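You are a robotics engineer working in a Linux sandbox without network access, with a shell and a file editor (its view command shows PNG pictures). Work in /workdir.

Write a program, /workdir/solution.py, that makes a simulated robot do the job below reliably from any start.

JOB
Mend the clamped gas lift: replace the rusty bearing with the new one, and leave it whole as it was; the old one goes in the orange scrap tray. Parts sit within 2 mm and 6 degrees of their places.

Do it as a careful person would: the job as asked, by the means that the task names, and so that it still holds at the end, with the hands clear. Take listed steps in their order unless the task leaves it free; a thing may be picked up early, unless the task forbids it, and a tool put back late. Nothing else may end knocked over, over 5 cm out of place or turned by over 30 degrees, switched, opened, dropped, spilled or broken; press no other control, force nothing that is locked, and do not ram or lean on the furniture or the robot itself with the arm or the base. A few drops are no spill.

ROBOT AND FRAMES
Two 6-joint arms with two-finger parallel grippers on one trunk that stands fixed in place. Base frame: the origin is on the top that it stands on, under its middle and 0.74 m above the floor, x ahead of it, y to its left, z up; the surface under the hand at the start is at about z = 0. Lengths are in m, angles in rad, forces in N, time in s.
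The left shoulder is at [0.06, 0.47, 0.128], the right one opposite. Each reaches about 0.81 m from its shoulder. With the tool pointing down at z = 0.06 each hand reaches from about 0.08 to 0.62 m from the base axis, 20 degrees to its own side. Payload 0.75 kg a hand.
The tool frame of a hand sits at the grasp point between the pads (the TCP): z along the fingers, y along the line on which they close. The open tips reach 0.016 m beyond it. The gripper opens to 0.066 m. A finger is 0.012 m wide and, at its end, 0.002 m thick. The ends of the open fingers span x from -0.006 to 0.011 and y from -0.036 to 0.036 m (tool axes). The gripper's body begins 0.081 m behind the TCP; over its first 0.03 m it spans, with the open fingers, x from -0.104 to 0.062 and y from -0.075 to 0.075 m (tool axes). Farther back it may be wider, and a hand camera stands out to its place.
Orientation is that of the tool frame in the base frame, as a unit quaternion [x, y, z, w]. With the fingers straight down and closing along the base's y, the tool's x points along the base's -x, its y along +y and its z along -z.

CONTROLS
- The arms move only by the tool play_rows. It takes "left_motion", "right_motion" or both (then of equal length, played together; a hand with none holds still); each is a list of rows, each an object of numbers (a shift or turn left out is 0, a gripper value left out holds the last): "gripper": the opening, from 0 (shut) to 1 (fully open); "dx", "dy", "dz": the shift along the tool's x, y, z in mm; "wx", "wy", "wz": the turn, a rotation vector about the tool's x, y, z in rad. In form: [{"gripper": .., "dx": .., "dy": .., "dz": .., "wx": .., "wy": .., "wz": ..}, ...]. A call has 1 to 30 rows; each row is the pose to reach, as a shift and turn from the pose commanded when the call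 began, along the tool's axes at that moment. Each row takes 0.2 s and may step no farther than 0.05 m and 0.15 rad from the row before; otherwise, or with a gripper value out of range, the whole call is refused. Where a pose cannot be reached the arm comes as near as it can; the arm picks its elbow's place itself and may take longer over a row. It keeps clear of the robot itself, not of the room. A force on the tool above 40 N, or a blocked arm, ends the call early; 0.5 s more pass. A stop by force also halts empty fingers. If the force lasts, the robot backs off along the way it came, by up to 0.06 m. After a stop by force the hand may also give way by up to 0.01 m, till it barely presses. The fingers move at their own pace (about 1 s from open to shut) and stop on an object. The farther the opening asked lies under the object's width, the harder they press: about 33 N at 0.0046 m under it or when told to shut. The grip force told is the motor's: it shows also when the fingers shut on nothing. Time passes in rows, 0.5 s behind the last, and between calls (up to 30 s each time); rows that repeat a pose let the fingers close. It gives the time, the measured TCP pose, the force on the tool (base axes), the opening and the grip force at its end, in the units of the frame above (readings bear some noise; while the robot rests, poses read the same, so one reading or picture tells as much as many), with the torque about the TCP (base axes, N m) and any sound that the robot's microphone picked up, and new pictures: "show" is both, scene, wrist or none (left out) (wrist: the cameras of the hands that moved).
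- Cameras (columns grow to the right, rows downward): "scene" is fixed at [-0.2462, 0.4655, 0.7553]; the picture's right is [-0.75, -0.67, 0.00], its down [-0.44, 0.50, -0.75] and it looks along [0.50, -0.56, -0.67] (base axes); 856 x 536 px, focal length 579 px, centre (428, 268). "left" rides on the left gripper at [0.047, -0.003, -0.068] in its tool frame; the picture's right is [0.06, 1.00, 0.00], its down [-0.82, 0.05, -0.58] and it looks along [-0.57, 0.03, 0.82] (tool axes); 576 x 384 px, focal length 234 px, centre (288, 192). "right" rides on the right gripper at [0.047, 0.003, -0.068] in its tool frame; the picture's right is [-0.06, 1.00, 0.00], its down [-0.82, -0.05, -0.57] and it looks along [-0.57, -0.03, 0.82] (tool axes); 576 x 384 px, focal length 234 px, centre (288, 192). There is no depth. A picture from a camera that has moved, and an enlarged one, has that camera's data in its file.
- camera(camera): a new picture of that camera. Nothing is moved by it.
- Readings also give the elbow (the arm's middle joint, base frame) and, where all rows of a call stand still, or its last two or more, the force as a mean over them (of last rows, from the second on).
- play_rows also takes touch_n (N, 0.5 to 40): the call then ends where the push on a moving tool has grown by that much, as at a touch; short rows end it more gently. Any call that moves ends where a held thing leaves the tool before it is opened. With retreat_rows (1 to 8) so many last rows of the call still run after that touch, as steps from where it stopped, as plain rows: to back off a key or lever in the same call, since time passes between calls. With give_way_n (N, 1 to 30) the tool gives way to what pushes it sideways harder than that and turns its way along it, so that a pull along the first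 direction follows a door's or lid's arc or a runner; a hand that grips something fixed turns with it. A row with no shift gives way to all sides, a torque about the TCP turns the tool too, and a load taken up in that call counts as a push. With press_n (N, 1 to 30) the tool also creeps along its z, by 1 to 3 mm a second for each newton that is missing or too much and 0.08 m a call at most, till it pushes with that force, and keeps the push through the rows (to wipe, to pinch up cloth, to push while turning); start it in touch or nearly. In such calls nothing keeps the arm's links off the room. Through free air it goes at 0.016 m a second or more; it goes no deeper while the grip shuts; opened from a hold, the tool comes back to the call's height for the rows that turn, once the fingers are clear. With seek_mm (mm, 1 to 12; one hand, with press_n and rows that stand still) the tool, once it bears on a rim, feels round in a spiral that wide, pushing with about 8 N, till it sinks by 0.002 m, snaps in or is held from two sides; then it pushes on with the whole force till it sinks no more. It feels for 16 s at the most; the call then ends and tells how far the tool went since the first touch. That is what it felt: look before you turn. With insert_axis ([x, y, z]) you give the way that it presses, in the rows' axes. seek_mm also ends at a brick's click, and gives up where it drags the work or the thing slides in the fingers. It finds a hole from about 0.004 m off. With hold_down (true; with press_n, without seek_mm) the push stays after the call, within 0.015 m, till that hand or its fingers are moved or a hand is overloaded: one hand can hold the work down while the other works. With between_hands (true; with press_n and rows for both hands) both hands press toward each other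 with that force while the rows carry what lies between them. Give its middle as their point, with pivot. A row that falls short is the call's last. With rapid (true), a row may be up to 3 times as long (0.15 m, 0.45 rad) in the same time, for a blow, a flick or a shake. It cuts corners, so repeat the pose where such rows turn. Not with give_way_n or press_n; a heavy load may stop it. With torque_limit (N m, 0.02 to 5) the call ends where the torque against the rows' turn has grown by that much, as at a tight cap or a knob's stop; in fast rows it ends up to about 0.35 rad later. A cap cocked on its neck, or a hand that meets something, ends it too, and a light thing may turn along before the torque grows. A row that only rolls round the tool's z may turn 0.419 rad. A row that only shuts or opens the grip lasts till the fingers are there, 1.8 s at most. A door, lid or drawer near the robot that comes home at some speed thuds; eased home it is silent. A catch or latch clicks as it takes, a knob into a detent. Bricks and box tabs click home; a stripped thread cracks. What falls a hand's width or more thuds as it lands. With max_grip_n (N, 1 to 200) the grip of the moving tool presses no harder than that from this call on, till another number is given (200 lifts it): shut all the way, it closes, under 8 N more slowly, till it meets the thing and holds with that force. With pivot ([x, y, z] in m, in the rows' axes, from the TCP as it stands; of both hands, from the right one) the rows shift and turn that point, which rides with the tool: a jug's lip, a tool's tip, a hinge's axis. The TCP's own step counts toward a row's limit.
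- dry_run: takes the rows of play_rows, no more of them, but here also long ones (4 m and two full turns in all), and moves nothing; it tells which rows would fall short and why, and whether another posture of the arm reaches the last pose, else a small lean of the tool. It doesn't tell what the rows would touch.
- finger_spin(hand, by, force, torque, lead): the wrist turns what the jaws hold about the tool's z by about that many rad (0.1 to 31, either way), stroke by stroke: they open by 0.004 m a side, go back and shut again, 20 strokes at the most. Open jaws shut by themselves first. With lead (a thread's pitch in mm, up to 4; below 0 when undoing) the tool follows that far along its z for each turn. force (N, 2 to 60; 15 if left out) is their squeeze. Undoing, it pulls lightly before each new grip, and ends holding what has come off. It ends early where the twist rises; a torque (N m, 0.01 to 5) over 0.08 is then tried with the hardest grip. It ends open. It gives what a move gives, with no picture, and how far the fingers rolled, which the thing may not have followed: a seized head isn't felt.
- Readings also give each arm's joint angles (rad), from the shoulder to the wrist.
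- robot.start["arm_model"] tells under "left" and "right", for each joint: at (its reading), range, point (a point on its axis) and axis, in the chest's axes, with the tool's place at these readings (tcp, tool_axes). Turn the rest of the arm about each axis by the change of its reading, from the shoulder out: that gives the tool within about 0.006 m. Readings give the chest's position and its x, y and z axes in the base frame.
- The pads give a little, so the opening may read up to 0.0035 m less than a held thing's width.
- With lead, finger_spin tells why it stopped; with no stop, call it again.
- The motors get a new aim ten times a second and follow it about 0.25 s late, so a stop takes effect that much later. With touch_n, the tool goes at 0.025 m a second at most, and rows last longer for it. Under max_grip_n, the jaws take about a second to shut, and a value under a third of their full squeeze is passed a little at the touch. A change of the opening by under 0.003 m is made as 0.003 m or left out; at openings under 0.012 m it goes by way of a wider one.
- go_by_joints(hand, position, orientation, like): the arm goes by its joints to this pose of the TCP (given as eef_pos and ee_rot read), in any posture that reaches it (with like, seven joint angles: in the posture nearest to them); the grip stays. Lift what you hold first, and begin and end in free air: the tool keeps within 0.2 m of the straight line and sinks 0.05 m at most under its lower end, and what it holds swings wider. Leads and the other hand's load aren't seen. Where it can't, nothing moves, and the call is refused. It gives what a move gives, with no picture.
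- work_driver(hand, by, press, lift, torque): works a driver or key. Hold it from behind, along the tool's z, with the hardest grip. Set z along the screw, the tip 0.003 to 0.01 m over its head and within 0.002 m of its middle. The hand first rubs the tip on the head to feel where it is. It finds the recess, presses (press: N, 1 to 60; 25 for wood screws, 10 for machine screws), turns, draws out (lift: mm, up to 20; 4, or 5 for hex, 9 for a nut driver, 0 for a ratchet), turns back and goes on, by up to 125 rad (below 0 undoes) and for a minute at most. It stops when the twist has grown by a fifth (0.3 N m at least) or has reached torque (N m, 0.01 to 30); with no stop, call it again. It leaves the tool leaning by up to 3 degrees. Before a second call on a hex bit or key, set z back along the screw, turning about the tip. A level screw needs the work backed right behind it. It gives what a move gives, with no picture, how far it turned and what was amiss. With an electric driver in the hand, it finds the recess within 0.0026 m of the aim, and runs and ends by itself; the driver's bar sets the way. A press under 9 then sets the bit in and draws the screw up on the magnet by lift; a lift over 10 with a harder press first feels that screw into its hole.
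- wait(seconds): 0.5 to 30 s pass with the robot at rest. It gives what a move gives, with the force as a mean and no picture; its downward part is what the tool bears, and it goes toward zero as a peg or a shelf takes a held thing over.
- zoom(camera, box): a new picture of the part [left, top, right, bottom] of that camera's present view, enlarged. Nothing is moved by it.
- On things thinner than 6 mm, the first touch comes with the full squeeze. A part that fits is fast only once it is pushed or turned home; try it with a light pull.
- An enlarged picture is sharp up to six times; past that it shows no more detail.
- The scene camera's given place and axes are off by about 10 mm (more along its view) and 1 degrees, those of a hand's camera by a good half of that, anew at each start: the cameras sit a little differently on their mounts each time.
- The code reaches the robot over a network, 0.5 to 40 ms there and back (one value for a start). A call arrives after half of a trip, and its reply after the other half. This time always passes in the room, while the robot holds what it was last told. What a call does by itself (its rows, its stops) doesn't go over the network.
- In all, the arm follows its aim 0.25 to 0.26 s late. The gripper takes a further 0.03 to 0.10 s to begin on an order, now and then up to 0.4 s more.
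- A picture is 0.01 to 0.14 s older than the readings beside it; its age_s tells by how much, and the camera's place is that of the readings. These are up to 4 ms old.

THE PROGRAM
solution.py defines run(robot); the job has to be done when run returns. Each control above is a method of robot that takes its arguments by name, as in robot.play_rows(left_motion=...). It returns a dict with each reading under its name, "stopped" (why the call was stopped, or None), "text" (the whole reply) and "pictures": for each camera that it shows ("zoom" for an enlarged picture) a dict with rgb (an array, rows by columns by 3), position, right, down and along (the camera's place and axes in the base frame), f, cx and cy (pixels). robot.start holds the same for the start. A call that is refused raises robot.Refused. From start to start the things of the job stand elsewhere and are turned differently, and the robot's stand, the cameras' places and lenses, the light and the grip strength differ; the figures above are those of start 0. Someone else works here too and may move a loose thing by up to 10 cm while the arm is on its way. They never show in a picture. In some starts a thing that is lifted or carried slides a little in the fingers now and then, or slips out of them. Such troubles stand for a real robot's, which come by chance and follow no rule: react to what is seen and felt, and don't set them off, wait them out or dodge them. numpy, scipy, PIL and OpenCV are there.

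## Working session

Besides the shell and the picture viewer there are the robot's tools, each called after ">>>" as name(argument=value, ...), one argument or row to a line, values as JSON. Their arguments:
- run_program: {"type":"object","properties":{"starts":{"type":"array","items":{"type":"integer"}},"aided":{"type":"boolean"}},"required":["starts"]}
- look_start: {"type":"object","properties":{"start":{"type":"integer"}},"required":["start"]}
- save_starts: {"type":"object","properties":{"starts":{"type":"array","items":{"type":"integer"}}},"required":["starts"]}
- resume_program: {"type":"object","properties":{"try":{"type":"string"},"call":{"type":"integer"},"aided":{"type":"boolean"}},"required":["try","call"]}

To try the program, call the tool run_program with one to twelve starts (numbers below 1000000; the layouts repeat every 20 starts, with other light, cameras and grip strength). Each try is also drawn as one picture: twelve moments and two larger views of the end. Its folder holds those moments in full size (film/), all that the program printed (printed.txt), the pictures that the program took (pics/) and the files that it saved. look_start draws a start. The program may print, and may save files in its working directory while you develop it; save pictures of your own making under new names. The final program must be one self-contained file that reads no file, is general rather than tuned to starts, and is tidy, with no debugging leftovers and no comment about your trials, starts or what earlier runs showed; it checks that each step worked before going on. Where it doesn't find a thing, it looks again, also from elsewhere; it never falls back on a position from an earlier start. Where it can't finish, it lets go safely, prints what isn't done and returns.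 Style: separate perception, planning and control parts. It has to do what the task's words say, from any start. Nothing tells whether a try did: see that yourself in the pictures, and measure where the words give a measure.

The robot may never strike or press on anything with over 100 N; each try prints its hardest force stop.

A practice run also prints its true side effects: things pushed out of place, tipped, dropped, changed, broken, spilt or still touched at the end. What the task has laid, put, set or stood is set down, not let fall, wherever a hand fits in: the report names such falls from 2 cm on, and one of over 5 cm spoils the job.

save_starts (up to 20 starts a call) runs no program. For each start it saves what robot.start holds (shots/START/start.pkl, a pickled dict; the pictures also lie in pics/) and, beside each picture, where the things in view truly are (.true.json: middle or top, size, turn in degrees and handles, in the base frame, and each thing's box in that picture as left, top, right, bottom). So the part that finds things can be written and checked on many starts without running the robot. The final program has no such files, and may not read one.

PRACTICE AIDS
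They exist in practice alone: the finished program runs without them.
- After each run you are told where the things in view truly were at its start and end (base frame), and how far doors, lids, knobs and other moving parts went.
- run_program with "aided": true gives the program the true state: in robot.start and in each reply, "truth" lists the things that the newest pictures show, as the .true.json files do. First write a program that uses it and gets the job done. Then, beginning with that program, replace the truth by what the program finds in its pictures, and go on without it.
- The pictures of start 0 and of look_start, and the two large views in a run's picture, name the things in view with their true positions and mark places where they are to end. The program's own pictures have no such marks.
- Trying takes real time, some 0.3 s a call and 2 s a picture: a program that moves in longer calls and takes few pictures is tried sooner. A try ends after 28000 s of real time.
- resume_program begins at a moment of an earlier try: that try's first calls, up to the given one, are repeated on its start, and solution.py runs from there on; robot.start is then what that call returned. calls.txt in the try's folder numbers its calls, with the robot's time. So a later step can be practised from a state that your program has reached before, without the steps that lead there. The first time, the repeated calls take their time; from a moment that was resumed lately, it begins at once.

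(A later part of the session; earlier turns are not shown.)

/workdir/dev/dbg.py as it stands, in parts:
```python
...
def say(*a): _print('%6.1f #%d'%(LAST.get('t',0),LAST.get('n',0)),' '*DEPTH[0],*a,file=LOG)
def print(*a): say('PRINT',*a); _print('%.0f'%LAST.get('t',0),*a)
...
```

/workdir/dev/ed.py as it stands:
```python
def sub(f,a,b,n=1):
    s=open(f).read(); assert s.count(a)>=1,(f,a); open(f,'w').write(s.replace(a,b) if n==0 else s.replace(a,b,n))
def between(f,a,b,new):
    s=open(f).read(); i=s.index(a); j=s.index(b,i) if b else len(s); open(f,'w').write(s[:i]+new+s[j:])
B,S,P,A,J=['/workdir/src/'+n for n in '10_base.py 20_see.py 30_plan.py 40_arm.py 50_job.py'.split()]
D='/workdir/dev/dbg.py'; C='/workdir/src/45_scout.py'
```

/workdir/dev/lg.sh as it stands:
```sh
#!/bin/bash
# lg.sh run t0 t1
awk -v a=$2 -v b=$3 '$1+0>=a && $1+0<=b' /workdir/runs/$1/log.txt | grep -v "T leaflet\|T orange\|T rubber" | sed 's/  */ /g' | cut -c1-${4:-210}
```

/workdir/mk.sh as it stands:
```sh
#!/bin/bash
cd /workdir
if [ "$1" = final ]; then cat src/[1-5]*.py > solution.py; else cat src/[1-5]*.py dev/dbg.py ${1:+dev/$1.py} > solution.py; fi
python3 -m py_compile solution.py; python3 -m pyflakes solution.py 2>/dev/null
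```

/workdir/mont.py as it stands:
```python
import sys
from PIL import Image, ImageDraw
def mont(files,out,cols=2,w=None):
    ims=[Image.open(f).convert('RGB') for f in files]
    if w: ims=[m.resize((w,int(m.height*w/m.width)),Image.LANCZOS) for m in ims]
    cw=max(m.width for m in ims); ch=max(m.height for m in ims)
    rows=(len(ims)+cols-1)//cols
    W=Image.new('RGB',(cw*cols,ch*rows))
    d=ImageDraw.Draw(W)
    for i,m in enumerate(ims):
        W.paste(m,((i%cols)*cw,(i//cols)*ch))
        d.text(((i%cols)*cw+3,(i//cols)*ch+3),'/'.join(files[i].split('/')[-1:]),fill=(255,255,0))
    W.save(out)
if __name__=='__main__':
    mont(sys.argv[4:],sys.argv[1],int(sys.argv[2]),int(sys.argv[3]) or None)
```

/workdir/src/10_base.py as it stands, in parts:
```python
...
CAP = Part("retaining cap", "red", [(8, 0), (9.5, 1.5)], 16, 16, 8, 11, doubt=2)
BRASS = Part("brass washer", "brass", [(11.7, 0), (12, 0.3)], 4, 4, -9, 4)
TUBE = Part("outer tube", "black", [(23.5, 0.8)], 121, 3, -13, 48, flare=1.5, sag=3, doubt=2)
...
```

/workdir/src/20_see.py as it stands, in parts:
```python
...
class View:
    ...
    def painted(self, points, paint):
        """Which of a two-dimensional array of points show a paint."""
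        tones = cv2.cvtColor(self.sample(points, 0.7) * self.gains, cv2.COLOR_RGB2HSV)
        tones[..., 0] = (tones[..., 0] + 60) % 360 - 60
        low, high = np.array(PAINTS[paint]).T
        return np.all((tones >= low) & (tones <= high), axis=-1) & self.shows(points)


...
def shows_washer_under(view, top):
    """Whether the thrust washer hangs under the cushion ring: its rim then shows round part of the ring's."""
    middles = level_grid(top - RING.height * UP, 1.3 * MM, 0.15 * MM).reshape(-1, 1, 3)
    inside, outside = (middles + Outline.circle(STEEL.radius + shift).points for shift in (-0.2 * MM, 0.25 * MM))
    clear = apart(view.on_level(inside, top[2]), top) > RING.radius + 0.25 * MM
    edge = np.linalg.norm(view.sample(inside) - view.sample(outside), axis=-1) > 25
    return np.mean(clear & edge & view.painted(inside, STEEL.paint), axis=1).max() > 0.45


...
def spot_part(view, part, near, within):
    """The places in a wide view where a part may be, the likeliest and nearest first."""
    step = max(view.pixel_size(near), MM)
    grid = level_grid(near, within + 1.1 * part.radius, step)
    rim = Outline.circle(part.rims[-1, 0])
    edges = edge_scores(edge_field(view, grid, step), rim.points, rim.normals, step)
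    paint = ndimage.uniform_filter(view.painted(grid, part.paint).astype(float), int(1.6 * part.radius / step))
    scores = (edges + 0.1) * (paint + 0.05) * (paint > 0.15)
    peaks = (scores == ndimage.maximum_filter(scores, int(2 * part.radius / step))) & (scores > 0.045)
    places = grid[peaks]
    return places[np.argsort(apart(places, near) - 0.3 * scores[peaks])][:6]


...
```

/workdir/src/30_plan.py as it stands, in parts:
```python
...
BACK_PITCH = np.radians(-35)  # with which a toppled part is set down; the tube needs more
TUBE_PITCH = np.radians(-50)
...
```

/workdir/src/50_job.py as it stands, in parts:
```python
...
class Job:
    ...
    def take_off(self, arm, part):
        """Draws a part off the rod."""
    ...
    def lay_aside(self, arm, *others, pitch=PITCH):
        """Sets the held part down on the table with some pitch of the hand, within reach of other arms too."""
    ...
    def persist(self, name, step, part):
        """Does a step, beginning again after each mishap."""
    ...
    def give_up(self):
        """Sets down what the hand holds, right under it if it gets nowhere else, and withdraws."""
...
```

```bash
cd /workdir && python3 - <<'E'
import sys; sys.path.insert(0,'/workdir/dev')
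from ed import *
sub(S,'''    scores = (edges + 0.1) * (paint + 0.05) * (paint > 0.15)
''','''    printed = ndimage.uniform_filter(view.painted(grid, "paper").astype(float), int(0.14 / step)) > 0.25
    scores = (edges + 0.1) * (paint + 0.05) * (paint > 0.15) * ~printed
''')
sub(S,'''"""The places in a wide view where a part may be, the likeliest and nearest first."""''','''"""The places in a wide view where a part may be, the likeliest and nearest first; not those on the leaflet."""''')
sub(S,'axis=1).max() > 0.45','axis=1).max() > 0.36')
E
dev/lg.sh 028_start1 90 223 150 | grep -v "pic \|seated\|spot_part\|T new\|T outer\|T brass\|settle\|look_over\|locate\|LOCATE" | head -70
```

```text
 90.7 #76 find_part retaining cap [ 363.5 -273.3 18.6] 0.005 0.025 -> <[ 357.6 -274.8 49.6] tilt 0.0 sh 0.75>
 90.7 #77 find_part retaining cap [ 362.9 -273.4 21.6] 0.014 0.015 -> <[ 364.4 -272.9 21. ] tilt 90.0 sh 0.78>
 90.7 #77 LOOK_OVER right retaining cap [ 364.4 -272.9 21. ]
 93.6 #80 find_part retaining cap [ 365.8 -272.9 18.6] 0.005 0.025 -> <[ 365.3 -275. 35. ] tilt 0.0 sh 0.65>
 93.6 #81 find_part retaining cap [ 365.7 -272.9 21.6] 0.014 0.015 -> <[ 365. -273.5 21.6] tilt 90.0 sh 1.00>
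 93.6 #81 search -> <[ 365. -273.5 21.6] tilt 90.0 sh 1.00>
 93.6 #81 PICK_UP right retaining cap <[ 365. -273.5 21.6] tilt 90.0 sh 1.00>
 93.6 #82 best_stance right [ 365. -273.5 8.3] 0.028 [967.7 252. 0. ] -> az13
 105.4 #87 find_part retaining cap [ 365. -273.5 21.6] 0.030 0.020 -> <[ 363.1 -277.5 16.1] tilt 90.0 sh 1.00>
 105.4 #87 HOVER right retaining cap [ 363.1 -277.5 16.1] az13 0.008
 110.8 #89 find_part retaining cap [ 363.1 -277.5 16.1] 0.008 0.008 -> <[ 364.6 -279.6 17.4] tilt 90.0 sh 1.00>
 110.8 #89 hover -> <[ 364.6 -279.6 17.4] tilt 90.0 sh 1.00>
 124.5 #97 sink True [[-0.2 -0.5 1.0 F0] [0.8 -0.0 0.5 F0] [0.0 0.3 0.7 F-1] [-0.6 0.2 0.8 F1] [-0.7 -0.1 0.3 F1] [0.9 1.0 1.4 F-2] [0.7 0.0 1.2 F-1] 
 135.3 #106 T retaining cap [0.369, -0.273, 0.01] tilt 91
 135.3 #106 grip 18.0 32.6 at [ 364. -280.9 3.5]
 137.4 #107 T retaining cap [0.371, -0.271, 0.037] tilt 91
 137.4 #107 pick_up -> <[ 365. -273.5 21.6] tilt 90.0 sh 1.00>
 137.4 #107 LAY_ASIDE right
 140.7 #109 T retaining cap [0.326, -0.31, 0.267] tilt 91
 145.2 #110 T retaining cap [0.322, -0.306, 0.262] tilt 90
 148.4 #111 T retaining cap [0.445, -0.468, 0.262] tilt 90
 150.9 #112 T retaining cap [0.444, -0.463, 0.075] tilt 90
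 150.9 #112 SET_DOWN right [ 440. -470. 2.6] az20 az20
 154.3 #113 T retaining cap [0.452, -0.469, 0.049] tilt 25
 155.4 #114 T retaining cap [0.449, -0.469, 0.044] tilt 25
 157.0 #115 T retaining cap [0.449, -0.469, 0.041] tilt 25
 158.6 #116 T retaining cap [0.449, -0.47, 0.038] tilt 25
 160.1 #117 T retaining cap [0.45, -0.469, 0.035] tilt 26
 161.9 #118 T retaining cap [0.447, -0.47, 0.03] tilt 25
 163.2 #119 T retaining cap [0.45, -0.469, 0.028] tilt 26
 165.0 #120 T retaining cap [0.448, -0.47, 0.022] tilt 25
 166.3 #121 T retaining cap [0.45, -0.47, 0.021] tilt 26
 168.1 #122 T retaining cap [0.448, -0.47, 0.016] tilt 25
 169.4 #123 T retaining cap [0.45, -0.47, 0.014] tilt 25
 171.2 #124 T retaining cap [0.449, -0.47, 0.011] tilt 25
 172.9 #125 T retaining cap [0.45, -0.47, 0.011] tilt 26
 172.9 #125 sink False [[-1.0 -0.7 -0.2 F-1] [-0.1 0.1 -0.9 F-2] [-1.4 -0.6 -0.8 F-2] [1.0 -0.1 0.7 F-3] [-2.2 -0.5 -1.0 F-2] [0.6 -0.3 1.0 F-2] [-1.7
 174.1 #126 T retaining cap [0.452, -0.469, 0.008] tilt 0
 178.6 #129 find_part retaining cap [ 441.3 -469.9 22.8] 0.010 0.010 -> <[ 450.6 -475.1 18. ] tilt 0.0 sh 0.91>
 178.6 #129 set_down -> <[ 450.6 -475.1 18. ] tilt 0.0 sh 0.91>
 178.6 #129 lay_aside -> <[ 450.6 -475.1 18. ] tilt 0.0 sh 0.91>
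 178.6 #129 SEARCH right retaining cap
 178.6 #129 LOOK_OVER right retaining cap [ 450.6 -475.1 18. ]
 181.3 #132 find_part retaining cap [ 450.6 -468.3 18.6] 0.005 0.025 -> <[ 450.1 -467.5 18.6] tilt 0.0 sh 1.00>
 181.3 #132 search -> <[ 450.1 -467.5 18.6] tilt 0.0 sh 1.00>
 181.3 #132 PICK_UP right retaining cap <[ 450.1 -467.5 18.6] tilt 0.0 sh 1.00>
 181.3 #133 best_stance right [ 450.1 -467.5 7.6] 0.028 [ 0. 0. 1000.] -> az20
 185.5 #136 find_part retaining cap [ 450.1 -467.5 18.6] 0.030 0.020 -> <[ 450.7 -473.9 18. ] tilt 0.0 sh 1.00>
 185.5 #136 HOVER right retaining cap [ 450.7 -473.9 18. ] az20 0.008
 187.0 #138 find_part retaining cap [ 450.7 -473.9 18. ] 0.008 0.008 -> <[ 451.2 -475.7 17.8] tilt 0.0 sh 1.00>
 187.0 #138 hover -> <[ 451.2 -475.7 17.8] tilt 0.0 sh 1.00>
 199.1 #145 sink True [[-1.7 0.6 -0.6 F0] [1.6 0.8 0.6 F-2] [-0.3 0.8 -0.9 F-1] [0.0 0.2 -0.4 F0] [-1.4 0.0 -0.8 F0] [2.1 -0.6 0.6 F0] [-2.0 0.7 -0.6 
 202.0 #147 T retaining cap [0.451, -0.467, 0.008] tilt 0
 202.0 #147 grip 18.0 33.2 at [ 451. -475.4 7.2]
 204.0 #148 T retaining cap [0.449, -0.469, 0.03] tilt 1
 204.0 #148 pick_up -> <[ 451.2 -475.7 17.8] tilt 0.0 sh 1.00>
 204.0 #148 LAY_ASIDE right
 206.8 #150 T retaining cap [0.443, -0.468, 0.249] tilt 1
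 206.8 #150 SET_DOWN right [ 440. -470. 2.6] az20 az20
 209.8 #151 T retaining cap [0.44, -0.461, 0.023] tilt 0
 211.3 #152 T retaining cap [0.44, -0.463, 0.019] tilt 0
 212.7 #153 T retaining cap [0.441, -0.462, 0.016] tilt 0
 214.2 #154 T retaining cap [0.44, -0.462, 0.013] tilt 0
 215.8 #155 T retaining cap [0.44, -0.462, 0.009] tilt 0
 217.2 #156 T retaining cap [0.442, -0.462, 0.008] tilt 0
 218.9 #157 T retaining cap [0.443, -0.462, 0.008] tilt 0
 218.9 #157 sink False [[0.3 -0.1 0.5 F-0] [-0.5 -0.0 0.2 F-0] [0.8 -0.2 0.2 F-2] [0.2 0.2 0.7 F-2] [-1.5 0.6 -2.1 F4] [-2.6 0.5 -5.4 F4]] off [ 2.6 -
```

```bash
cd /workdir && cat > dev/e15.py <<'E'


def _run(robot):
    job=Job(robot); job.persist('survey',job.survey,None); R,L=job.right,job.left
    def attempt(part,spoil):
        try:
            spoil(part); say('SPOILED'); t=LAST['t']
            job.persist('take off '+part.name[:4],job.remove,part); print('ok',part.name,round(LAST['t']-t))
        except Mishap as m: print('SETUP',part.name,m)
        except Failure as f: job.give_up(); print('FAIL',part.name,f)
    attempt(CAP,lambda p:(job.take_off(R,p),setattr(R,'hang',.027),job.lay_aside(R,pitch=TUBE_PITCH)))
    attempt(BRASS,lambda p:(job.take_off(L,p),job.lay_aside(L)))
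    attempt(TUBE,lambda p:(job.take_off(R,p),job.lay_aside(R,pitch=BACK_PITCH)))
E
./mk.sh e15
```

```text
(no output)
```

>>> run_program(
  starts=[6,7,8,9],
  aided=true,
)

```text
start 6: the program ran to its end; ended at 782 s after 499 calls; force stops 1, the hardest at 50 N; side effects: none; picture: runs/029_start6/film.png
truly, at the start (base frame, m): new bearing middle [0.283, -0.155, 0.01], turned -91.0 degrees; outer tube middle [0.3, 0.0, 0.133], turned -90.0 degrees; brass washer middle [0.3, 0.0, 0.196], turned -90.0 degrees; retaining cap middle [0.3, 0.0, 0.207], turned -90.0 degrees; orange scrap tray top [0.285, 0.257, 0.004], turned -117.0 degrees; orange scrap tray middle [0.285, 0.257, 0.014], turned -117.0 degrees; leaflet middle [0.55, 0.12, 0.133], turned -102.0 degrees
truly, at the end (base frame, m): rubber bumper middle [0.3, 0.0, 0.135], turned -90.0 degrees; new bearing middle [0.283, -0.155, 0.01], turned -91.0 degrees; outer tube middle [0.18, -0.041, 0.061], turned -74.0 degrees; brass washer middle [0.408, -0.44, 0.002], turned 48.0 degrees; retaining cap middle [0.444, -0.471, 0.008], turned -147.0 degrees; orange scrap tray top [0.285, 0.257, 0.004], turned -117.0 degrees; orange scrap tray middle [0.285, 0.257, 0.014], turned -117.0 degrees; leaflet middle [0.55, 0.12, 0.133], turned -102.0 degrees
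349 ok retaining cap 239
473 Trying to take off bras: it has slipped out of the fingers
518 Trying to take off bras: stopped in row 6 (left hand): the force on the tool passed its limit at 50 N (the readings are from after the stop); the commanded pose is now the measured one
673 ok brass washer 273
782 ok outer tube 53
782 END cpu 29

start 7: the program ran to its end; ended at 1490 s after 1130 calls; force stops 0; side effects: none; picture: runs/029_start7/film.png
truly, at the start (base frame, m): new bearing middle [0.229, -0.306, 0.01], turned -103.0 degrees; outer tube middle [0.25, -0.1, 0.133], turned -90.0 degrees; brass washer middle [0.25, -0.1, 0.196], turned -90.0 degrees; retaining cap middle [0.25, -0.1, 0.207], turned -90.0 degrees; orange scrap tray top [0.203, 0.033, 0.004], turned -97.0 degrees
truly, at the end (base frame, m): rubber bumper middle [0.25, -0.1, 0.135], turned -90.0 degrees; thrust washer middle [0.25, -0.1, 0.172], turned -89.0 degrees; new bearing middle [0.229, -0.306, 0.01], turned -103.0 degrees; thrust washer middle [0.25, -0.1, 0.182], turned -89.0 degrees; cushion ring middle [0.25, -0.1, 0.187], turned -89.0 degrees; outer tube middle [0.425, -0.507, 0.061], turned 20.0 degrees; brass washer middle [0.505, 0.418, 0.002], turned 12.0 degrees; retaining cap middle [0.451, -0.468, 0.008], turned 4.0 degrees; rusty bearing middle [0.25, -0.1, 0.177], turned -89.0 degrees; orange scrap tray top [0.203, 0.033, 0.004], turned -97.0 degrees
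203 Trying to take off reta: the fingers missed it
228 Trying to take off reta: the fingers missed it
255 Trying to take off reta: the fingers missed it
288 Trying to take off reta: the fingers missed it
321 Trying to take off reta: the fingers missed it
356 Trying to take off reta: the fingers missed it
391 Trying to take off reta: the fingers missed it
426 Trying to take off reta: the fingers missed it
435 FAIL retaining cap 8 attempts have failed
582 FAIL brass washer there is no free spot for the brass washer
807 Trying to take off oute: it isn't where it should be
844 Trying to take off oute: no hand reaches it
873 Trying to take off oute: no hand reaches it
1232 Trying to take off oute: it isn't where it should be
1295 Trying to take off oute: it isn't where it should be
1328 Trying to take off oute: no hand reaches it
1429 Trying to take off oute: it isn't where it should be
1472 Trying to take off oute: no hand reaches it
1490 FAIL outer tube 8 attempts have failed
1490 END cpu 585

start 8: the program ran to its end; ended at 1239 s after 941 calls; force stops 0; side effects: none; picture: runs/029_start8/film.png
truly, at the start (base frame, m): new bearing middle [0.228, -0.312, 0.01], turned -87.0 degrees; outer tube middle [0.25, -0.1, 0.133], turned -90.0 degrees; brass washer middle [0.25, -0.1, 0.196], turned -90.0 degrees; retaining cap middle [0.25, -0.1, 0.207], turned -90.0 degrees; orange scrap tray top [0.279, 0.156, 0.004], turned -102.0 degrees; leaflet middle [0.5, -0.134, 0.133], turned -81.0 degrees
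truly, at the end (base frame, m): rubber bumper middle [0.25, -0.1, 0.135], turned -90.0 degrees; thrust washer middle [0.25, -0.1, 0.171], turned -89.0 degrees; new bearing middle [0.228, -0.312, 0.01], turned -87.0 degrees; thrust washer middle [0.25, -0.1, 0.181], turned -91.0 degrees; cushion ring middle [0.25, -0.1, 0.187], turned -88.0 degrees; outer tube middle [0.415, -0.501, 0.061], turned -5.0 degrees; brass washer middle [0.417, -0.433, 0.002], turned -157.0 degrees; retaining cap middle [0.452, -0.465, 0.008], turned -143.0 degrees; rusty bearing middle [0.25, -0.1, 0.176], turned -88.0 degrees; orange scrap tray top [0.279, 0.156, 0.004], turned -102.0 degrees; leaflet middle [0.5, -0.134, 0.133], turned -81.0 degrees; orange scrap tray middle [0.279, 0.156, 0.014], turned -102.0 degrees
353 ok retaining cap 242
576 ok brass washer 163
791 Trying to take off oute: no hand reaches it
846 Trying to take off oute: it isn't where it should be
894 Trying to take off oute: it isn't where it should be
939 Trying to take off oute: it isn't where it should be
1030 Trying to take off oute: it isn't where it should be
1056 Trying to take off oute: no hand reaches it
1166 Trying to take off oute: no hand reaches it
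1226 Trying to take off oute: it isn't where it should be
1239 FAIL outer tube 8 attempts have failed
1239 END cpu 370

start 9: the program ran to its end; ended at 1118 s after 801 calls; force stops 0; side effects: none; picture: runs/029_start9/film.png
truly, at the start (base frame, m): new bearing middle [0.207, -0.285, 0.01], turned -85.0 degrees; outer tube middle [0.25, -0.1, 0.133], turned -90.0 degrees; brass washer middle [0.25, -0.1, 0.196], turned -90.0 degrees; retaining cap middle [0.25, -0.1, 0.207], turned -90.0 degrees; orange scrap tray top [0.202, 0.073, 0.004], turned -118.0 degrees; leaflet middle [0.427, -0.147, 0.133], turned -88.0 degrees
truly, at the end (base frame, m): rubber bumper middle [0.25, -0.1, 0.135], turned -90.0 degrees; thrust washer middle [0.25, -0.1, 0.171], turned -92.0 degrees; new bearing middle [0.207, -0.285, 0.01], turned -85.0 degrees; thrust washer middle [0.25, -0.1, 0.181], turned -90.0 degrees; cushion ring middle [0.25, -0.1, 0.187], turned -90.0 degrees; outer tube middle [0.421, -0.506, 0.061], turned 9.0 degrees; brass washer middle [0.38, 0.398, 0.002], turned -4.0 degrees; retaining cap middle [0.448, -0.469, 0.008], turned -153.0 degrees; rusty bearing middle [0.25, -0.1, 0.176], turned -92.0 degrees; orange scrap tray top [0.202, 0.073, 0.004], turned -118.0 degrees; leaflet middle [0.427, -0.147, 0.133], turned -88.0 degrees
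308 Trying to take off reta: it isn't where it should be
355 ok retaining cap 239
482 FAIL brass washer there is no free spot for the brass washer
678 Trying to take off oute: it isn't where it should be
801 Trying to take off oute: it isn't where it should be
852 Trying to take off oute: it isn't where it should be
882 Trying to take off oute: no hand reaches it
938 Trying to take off oute: it isn't where it should be
1014 Trying to take off oute: no hand reaches it
1072 Trying to take off oute: it isn't where it should be
1100 Trying to take off oute: no hand reaches it
1118 FAIL outer tube 8 attempts have failed
1118 END cpu 346
```

```bash
cd /workdir && dev/lg.sh 029_start7 100 230 150 | grep -v "seated\|spot_part\|T new\|T outer\|T brass\|settle\|look_over\|locate\|LOCATE\|sink\|LOOK_OVER\|SEARCH" | awk '!/T retaining/ || (c++%4==0)' | head -52
```

```text
 100.8 #76 T retaining cap [0.446, -0.469, 0.011] tilt 80
 107.6 #80 pic 30 at [ 438.4 -469.4 49.9]
 107.6 #80 find_part retaining cap [ 440.5 -470.1 23.2] 0.010 0.010 -> <[ 445.9 -473.4 21.6] tilt 0.0 sh 0.75>
 107.6 #80 set_down -> <[ 445.9 -473.4 21.6] tilt 0.0 sh 0.75>
 107.6 #80 lay_aside -> <[ 445.9 -473.4 21.6] tilt 0.0 sh 0.75>
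 107.6 #80 SPOILED
 107.6 #80 REMOVE retaining cap
 107.6 #80 FETCH right retaining cap
 110.3 #82 pic 31 at [ 442.7 -472.7 248. ]
 110.3 #83 pic 32 at [ 442.7 -472.7 248. ]
 110.3 #83 find_part retaining cap [ 447.2 -470.7 15.9] 0.005 0.025 -> <[ 446.6 -470.1 43.5] tilt 0.0 sh 0.68>
 110.3 #84 pic 33 at [ 442.8 -472.7 248. ]
 110.3 #84 find_part retaining cap [ 447.2 -470.7 18.9] 0.014 0.015 -> <[ 447.1 -470.1 16.6] tilt 90.0 sh 1.00>
 110.3 #84 search -> <[ 447.1 -470.1 16.6] tilt 90.0 sh 1.00>
 110.3 #84 PICK_UP right retaining cap <[ 447.1 -470.1 16.6] tilt 90.0 sh 1.00>
 110.3 #85 best_stance right [ 447.1 -470.1 3.3] 0.028 [938. 346.7 0. ] -> az20
 115.2 #88 pic 34 at [ 444.2 -469.8 74.7]
 115.2 #88 find_part retaining cap [ 447.1 -470.1 16.6] 0.030 0.020 -> <[ 446.3 -473.7 17.8] tilt 90.0 sh 1.00>
 115.2 #88 HOVER right retaining cap [ 446.3 -473.7 17.8] az20 0.008
 121.4 #91 pic 35 at [ 444.9 -473.1 31.9]
 121.4 #91 find_part retaining cap [ 446.3 -473.7 17.8] 0.008 0.008 -> <[ 446.1 -474.6 19.2] tilt 90.0 sh 1.00>
 121.4 #91 hover -> <[ 446.1 -474.6 19.2] tilt 90.0 sh 1.00>
 137.0 #101 grip 18.0 24.9 at [ 444.2 -475.4 4.7]
 139.1 #102 pick_up -> <[ 447.1 -470.1 16.6] tilt 90.0 sh 1.00>
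 139.1 #102 LAY_ASIDE right
 141.9 #104 T retaining cap [0.443, -0.47, 0.259] tilt 90
 144.5 #105 SET_DOWN right [ 440. -470. -0.1] az20 az20
 151.0 #108 T retaining cap [0.446, -0.469, 0.036] tilt 155
 157.7 #112 T retaining cap [0.448, -0.469, 0.022] tilt 154
 164.0 #116 T retaining cap [0.45, -0.469, 0.011] tilt 154
 172.3 #121 pic 36 at [ 440. -468.9 49.9]
 172.3 #121 find_part retaining cap [ 441.6 -469.9 22.6] 0.010 0.010 -> <[ 448.8 -472.3 18.4] tilt 180.0 sh 1.00>
 172.3 #121 set_down -> <[ 448.8 -472.3 18.4] tilt 180.0 sh 1.00>
 172.3 #121 lay_aside -> <[ 448.8 -472.3 18.4] tilt 180.0 sh 1.00>
 175.0 #123 pic 37 at [ 446.9 -472. 249.9]
 175.0 #124 pic 38 at [ 446.9 -472.1 249.9]
 175.0 #124 find_part retaining cap [ 450.2 -468.3 15.9] 0.005 0.025 -> <[ 449.6 -468. 18.8] tilt 180.0 sh 1.00>
 175.0 #124 search -> <[ 449.6 -468. 18.8] tilt 180.0 sh 1.00>
 175.0 #124 PICK_UP right retaining cap <[ 449.6 -468. 18.8] tilt 180.0 sh 1.00>
 175.0 #125 best_stance right [ 449.6 -468. 7.8] 0.028 [ 0. -0. -1000.] -> az20
 179.0 #128 pic 39 at [ 447.7 -467.3 77.7]
 179.0 #128 find_part retaining cap [ 449.6 -468. 18.8] 0.030 0.020 -> <[ 449.4 -470.8 40.2] tilt 180.0 sh 1.00>
 179.0 #128 HOVER right retaining cap [ 449.4 -470.8 40.2] az20 0.008
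 181.4 #131 pic 40 at [ 449. -471.2 55.2]
 181.4 #131 find_part retaining cap [ 449.4 -470.8 40.2] 0.008 0.008 -> <[ 449.5 -472. 37.1] tilt 180.0 sh 1.00>
 181.4 #131 hover -> <[ 449.5 -472. 37.1] tilt 180.0 sh 1.00>
 200.1 #145 grip 0.0 19.9 at [ 448. -472. 25.4]
 202.6 #147 PRINT Trying to take off reta: the fingers missed it
 202.6 #147 RECOVER retaining cap
 202.6 #147 REMOVE retaining cap
 202.6 #147 FETCH right retaining cap
 205.3 #149 pic 41 at [ 451.2 -467.7 250.8]
```

```bash
cd /workdir && dev/lg.sh 029_start8 620 900 150 | grep -v "seated\|spot_part\|T new\|T retaining\|T thrust\|T cush\|T rusty\|T brass\|settle\|look_over\|locate\|LOCATE\|sink\|LOOK_OVER\|SEARCH\|-> None" | awk '!/T outer/ || (c++%5==0)' | grep -v "pic " | head -60
```

```text
 620.7 #405 T outer tube [0.383, -0.51, 0.087] tilt 63
 628.3 #410 T outer tube [0.383, -0.508, 0.07] tilt 63
 636.2 #415 T outer tube [0.381, -0.508, 0.052] tilt 62
 644.9 #420 T outer tube [0.382, -0.508, 0.039] tilt 75
 653.5 #425 T outer tube [0.381, -0.508, 0.027] tilt 88
 665.5 #432 SPOILED
 665.5 #432 REMOVE outer tube
 665.5 #432 FETCH right outer tube
 668.1 #436 find_part outer tube [ 405.5 -515.5 51. ] 0.077 0.015 -> <[ 375.1 -518.6 41.7] tilt 90.0 sh 0.97>
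 668.1 #436 search -> <[ 375.1 -518.6 41.7] tilt 90.0 sh 0.97>
 668.1 #436 PICK_UP right outer tube <[ 375.1 -518.6 41.7] tilt 90.0 sh 0.97>
 668.1 #437 best_stance right [ 375.1 -518.6 6.7] 0.065 [986.6 163.2 -0. ] -> az11
 673.3 #440 find_part outer tube [ 375.1 -518.6 41.7] 0.030 0.020 -> <[ 373.4 -517.8 47. ] tilt 90.0 sh 0.99>
 673.3 #440 HOVER right outer tube [ 373.4 -517.8 47. ] az11 0.008
 677.4 #443 find_part outer tube [ 373.4 -517.8 47. ] 0.008 0.008 -> <[ 372.7 -517.8 48.4] tilt 90.0 sh 0.65>
 677.4 #443 hover -> <[ 372.7 -517.8 48.4] tilt 90.0 sh 0.65>
 697.5 #456 T outer tube [0.382, -0.512, 0.026] tilt 90
 697.5 #456 grip 49.3 33.0 at [ 373.3 -517.1 14.2]
 699.5 #457 pick_up -> <[ 375.1 -518.6 41.7] tilt 90.0 sh 0.97>
 699.5 #457 LAY_ASIDE right
 705.0 #460 SET_DOWN right [ 390. -510. 1.] az13 az13
 709.9 #462 T outer tube [0.407, -0.505, 0.106] tilt 170
 717.9 #467 T outer tube [0.404, -0.505, 0.09] tilt 170
 726.8 #472 T outer tube [0.406, -0.505, 0.072] tilt 170
 736.6 #477 T outer tube [0.406, -0.503, 0.063] tilt 171
 744.9 #495 find_part outer tube [ 264.9 -359.2 51. ] 0.077 0.015 -> <[ 219.1 -321.4 64.3] tilt 90.0 sh 0.66>
 759.7 #501 find_part outer tube [ 139.8 -217.5 51. ] 0.077 0.015 -> <[ 112.7 -198.2 35.1] tilt 90.0 sh 0.64>
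 759.7 #507 find_part outer tube [ 93.8 -422.5 51. ] 0.077 0.015 -> <[ 55.3 -390.9 35.4] tilt 90.0 sh 0.62>
 775.9 #513 find_part outer tube [ 340.5 -477. 51. ] 0.077 0.015 -> <[ 348.3 -447.4 41.7] tilt 90.0 sh 0.62>
 790.9 #529 find_part outer tube [ 398.5 -571.4 51. ] 0.077 0.015 -> <[ 414.5 -594.5 47.7] tilt 90.0 sh 0.61>
 790.9 #533 find_part outer tube [ 443.2 -270.2 51. ] 0.077 0.015 -> <[ 452.3 -229.6 49.9] tilt 90.0 sh 0.63>
 790.9 #537 search -> <[ 452.3 -229.6 49.9] tilt 90.0 sh 0.63>
 790.9 #537 PICK_UP right outer tube <[ 452.3 -229.6 49.9] tilt 90.0 sh 0.63>
 790.9 #537 PICK_UP left outer tube <[ 452.3 -229.6 49.9] tilt 90.0 sh 0.63>
 790.9 #537 PRINT Trying to take off oute: no hand reaches it
 790.9 #537 RECOVER outer tube
 790.9 #537 REMOVE outer tube
 790.9 #537 FETCH right outer tube
 806.5 #541 find_part outer tube [ 332.9 -148.7 51. ] 0.077 0.015 -> <[ 324.9 -122. 45.8] tilt 90.0 sh 0.62>
 806.5 #546 find_part outer tube [ 429.3 -415.6 122. ] 0.005 0.025 -> <[ 421.3 -436.4 93.4] tilt 180.0 sh 0.65>
 821.6 #555 find_part outer tube [181.5 -91.1 51. ] 0.077 0.015 -> <[180.6 -75.8 73.2] tilt 90.0 sh 0.61>
 821.6 #561 find_part outer tube [ 102.5 -187.1 51. ] 0.077 0.015 -> <[ 49.2 -185.3 65.6] tilt 90.0 sh 0.65>
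 821.6 #565 search -> <[ 49.2 -185.3 65.6] tilt 90.0 sh 0.65>
 821.6 #565 PICK_UP right outer tube <[ 49.2 -185.3 65.6] tilt 90.0 sh 0.65>
 821.6 #566 best_stance right [ 49.2 -185.3 30.6] 0.065 [872. 489.5 0. ] -> az27
 846.0 #571 PRINT Trying to take off oute: it isn't where it should be
 846.0 #571 RECOVER outer tube
 846.0 #571 REMOVE outer tube
 846.0 #571 FETCH right outer tube
 856.8 #578 find_part outer tube [ -46.8 -227.3 122. ] 0.005 0.025 -> <[ -47.7 -227.4 123.1] tilt 0.0 sh 0.59>
 856.8 #583 find_part outer tube [ -80. -323.9 51. ] 0.077 0.015 -> <[ -80.3 -326.4 63.4] tilt 90.0 sh 0.61>
 870.1 #593 find_part outer tube [ 143.8 -128.1 51. ] 0.077 0.015 -> <[ 167.8 -112. 46. ] tilt 90.0 sh 0.65>
 870.1 #601 search -> <[ 167.8 -112. 46. ] tilt 90.0 sh 0.65>
 870.1 #601 PICK_UP right outer tube <[ 167.8 -112. 46. ] tilt 90.0 sh 0.65>
 870.1 #602 best_stance right [ 167.8 -112. 11. ] 0.065 [971.5 237.2 0. ] -> az13
 893.6 #607 PRINT Trying to take off oute: it isn't where it should be
 893.6 #607 RECOVER outer tube
 893.6 #607 REMOVE outer tube
 893.6 #607 FETCH right outer tube
```

```bash
cd /workdir && dev/lg.sh 029_start8 736 745 150 | grep "pic\|find" | head -12; python3 mont.py m.png 5 320 runs/029_start7/{036,038,039,040}*.png $(grep "pic " runs/029_start8/log.txt | awk '$1+0>738 && $1+0<746 {printf "runs/029_start8/%03d*.png\n",$4}' | head -6 | xargs -I{} sh -c 'ls {}')
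```

```text
 742.6 #481 pic 83 at [ 388.1 -509.4 129.1]
 742.6 #481 find_part outer tube [ 390.7 -509. 101.7] 0.010 0.010 -> None
 744.9 #483 pic 84 at [ 387.7 -507.5 243. ]
 744.9 #484 pic 85 at [ 387.6 -507.5 243. ]
 744.9 #484 find_part outer tube [ 408.7 -506. 122. ] 0.005 0.025 -> None
 744.9 #485 pic 86 at [ 387.6 -507.5 243. ]
 744.9 #485 find_part outer tube [ 416. -505. 51.] 0.077 0.015 -> None
 744.9 #486 pic 87 at [ 387.7 -507.5 243.4]
 744.9 #486 find_part outer tube [ 347.7 -404. 122. ] 0.005 0.025 -> None
 744.9 #487 pic 88 at [ 387.7 -507.5 243.5]
 744.9 #487 find_part outer tube [ 335.1 -369.8 51. ] 0.077 0.015 -> None
 744.9 #488 pic 89 at [ 387.8 -507.4 244.1]
```

View /workdir/m.png

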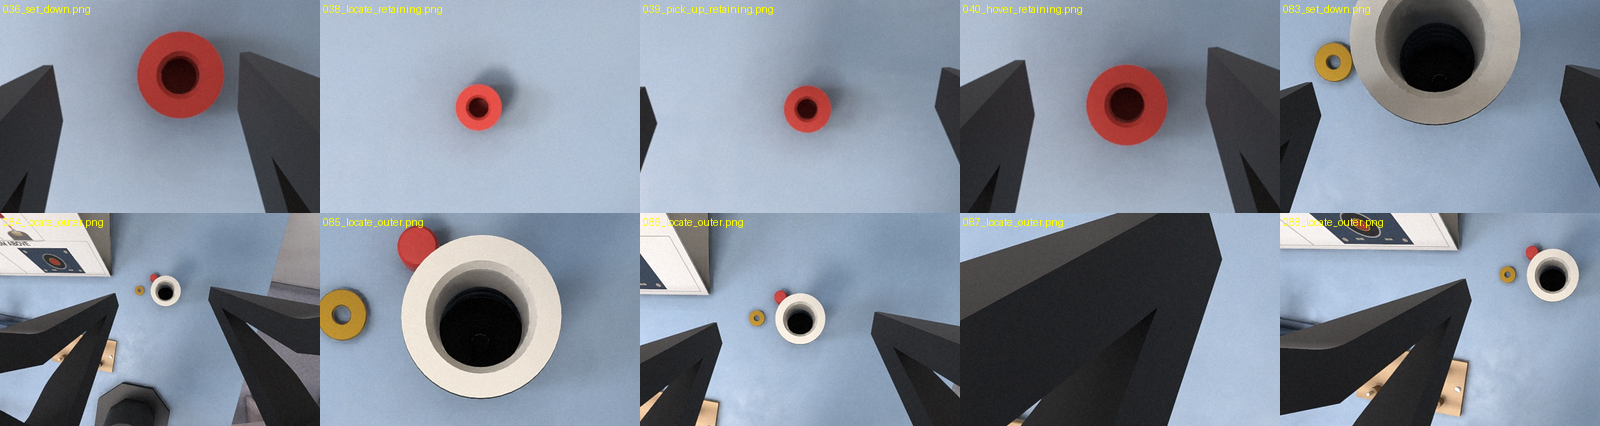

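```bash
cd /workdir && dev/lg.sh 029_start6 400 520 260 | grep -v "seated\|spot_part\|T new\|T outer\|T retaining\|look_over\|locate\|LOCATE\|SEARCH\|pic " | tail -42; grep -h "search  *->" runs/02[5-8]*/log.txt | grep -v None | sed 's/.*sh //;s/>//' | sort | head -24 | tr '\n' ' '
```

```text
 437.8 #292 PICK_UP left brass washer <[372.6 453.6 2. ] tilt 0.0 sh 1.00>
 437.8 #293 best_stance left [372.6 453.6 -2. ] 0.033 [ 0. 0. 1000.] -> az-23
 442.7 #296 find_part brass washer [372.6 453.6 2. ] 0.030 0.020 -> <[375.3 457.6 6.3] tilt 0.0 sh 1.00>
 442.7 #296 HOVER left brass washer [375.3 457.6 6.3] az-23 0.008
 447.6 #300 settle 4 [[1.6 5.4 -42.4] [0.2 2.0 -1.2 F-0] [2.2 -1.0 0.6 F-2] [-4.1 -0.8 -2.9 F2] [-1.9 -0.0 -1.1 F2]] bias [-0.2 0.1 -0.2]
 447.6 #301 find_part brass washer [375.3 457.6 6.3] 0.008 0.008 -> <[376.1 458.8 5.8] tilt 0.0 sh 1.00>
 447.6 #301 hover -> <[376.1 458.8 5.8] tilt 0.0 sh 1.00>
 460.0 #309 sink False [[1.1 0.7 1.7 F-2] [-1.3 -1.0 0.2 F-0] [-0.3 -0.6 0.6 F-0] [0.1 -0.7 0.8 F-1] [-0.0 -0.0 0.3 F-0] [-0.1 -0.5 0.2 F-1] [-0.8 -0.0 -1.8 F6] [-1.7 -0.1 -5.4 F18]] off [ 1.7 0.1 10.4] at [376.9 459.2 0.2] F [-17.1, 1.9, 17.7]
 461.2 #310 settle 1 [[-1.7 -0.1 2.5] [0.3 0.5 -0.0 F0]] bias [-0.6 -0.6 -0.3]
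 464.4 #312 T brass washer [0.376, 0.456, 0.002] tilt 1
 464.4 #312 grip 21.0 25.6 at [376. 457.6 0.3]
 466.3 #313 T brass washer [0.376, 0.458, 0.026] tilt 0
 466.3 #313 pick_up -> <[376.1 458.8 5.8] tilt 0.0 sh 1.00>
 466.3 #313 LAY_ASIDE left right
 472.3 #315 !! play_rows {'stopped': 'stopped in row 24 (left hand): the held thing left the tool; the commanded pose is now the measured one', 'heard': 'thud'}
 472.3 #315 T brass washer [0.117, 0.172, 0.002] tilt 180
 473.1 #316 PRINT Trying to take off bras: it has slipped out of the fingers
 473.1 #316 RECOVER brass washer
 475.6 #318 LOOK_ON_ROD left brass washer
 479.7 #321 find_part brass washer [302.8 5.6 203.5] 0.008 0.009 -> None
 479.7 #321 REMOVE brass washer
 479.7 #321 FETCH right brass washer
 479.7 #321 LOOK_OVER right brass washer [112.6 153.6 3. ]
 490.2 #325 find_part brass washer [116. 167. 2.2] 0.005 0.025 -> <[116.1 168.8 -1.2] tilt 0.0 sh 1.00>
 490.2 #325 LOOK_OVER right brass washer [116.1 168.8 -1.2]
 491.8 #328 find_part brass washer [116.4 167.2 2.2] 0.005 0.025 -> <[116.2 168.7 -1.4] tilt 0.0 sh 1.00>
 491.8 #328 search -> <[116.2 168.7 -1.4] tilt 0.0 sh 1.00>
 491.8 #328 PICK_UP right brass washer <[116.2 168.7 -1.4] tilt 0.0 sh 1.00>
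 491.8 #328 best_stance right [116.2 168.7 -5.4] 0.033 [ -0. 0. 1000.] -> None
 491.8 #328 PICK_UP left brass washer <[116.2 168.7 -1.4] tilt 0.0 sh 1.00>
 491.8 #329 best_stance left [116.2 168.7 -5.4] 0.033 [ -0. 0. 1000.] -> az-99
 504.8 #333 find_part brass washer [116.2 168.7 -1.4] 0.030 0.020 -> <[119.6 175.6 3.2] tilt 0.0 sh 1.00>
 504.8 #333 HOVER left brass washer [119.6 175.6 3.2] az-99 0.008
 506.3 #334 settle 1 [[2.6 7.2 -41.2] [-0.1 0.3 0.1 F0]] bias [-0. 0.1 0. ]
 506.3 #335 find_part brass washer [119.6 175.6 3.2] 0.008 0.008 -> <[119.3 174.6 4.7] tilt 0.0 sh 1.00>
 506.3 #335 hover -> <[119.3 174.6 4.7] tilt 0.0 sh 1.00>
 517.3 #342 !! play_rows {'stopped': 'stopped in row 6 (left hand): the force on the tool passed its limit at 50 N (the readings are from after the stop); the commanded pose is now the measured one'}
 518.0 #343 PRINT Trying to take off bras: stopped in row 6 (left hand): the force on the tool passed its limit at 50 N (the readings are from after the stop); the commanded pose is now the measured one
 518.0 #343 RECOVER brass washer
 518.0 #343 REMOVE brass washer
 518.0 #343 FETCH right brass washer
 518.0 #343 LOOK_OVER right brass washer [116.2 168.7 -1.4]
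0.60 0.64 0.65 0.66 0.69 0.69 0.69 0.69 0.72 0.73 0.74 0.75 0.80 0.80 0.80 0.83 0.85 0.86 0.88 0.88 0.88 0.89 0.89 0.90 
```

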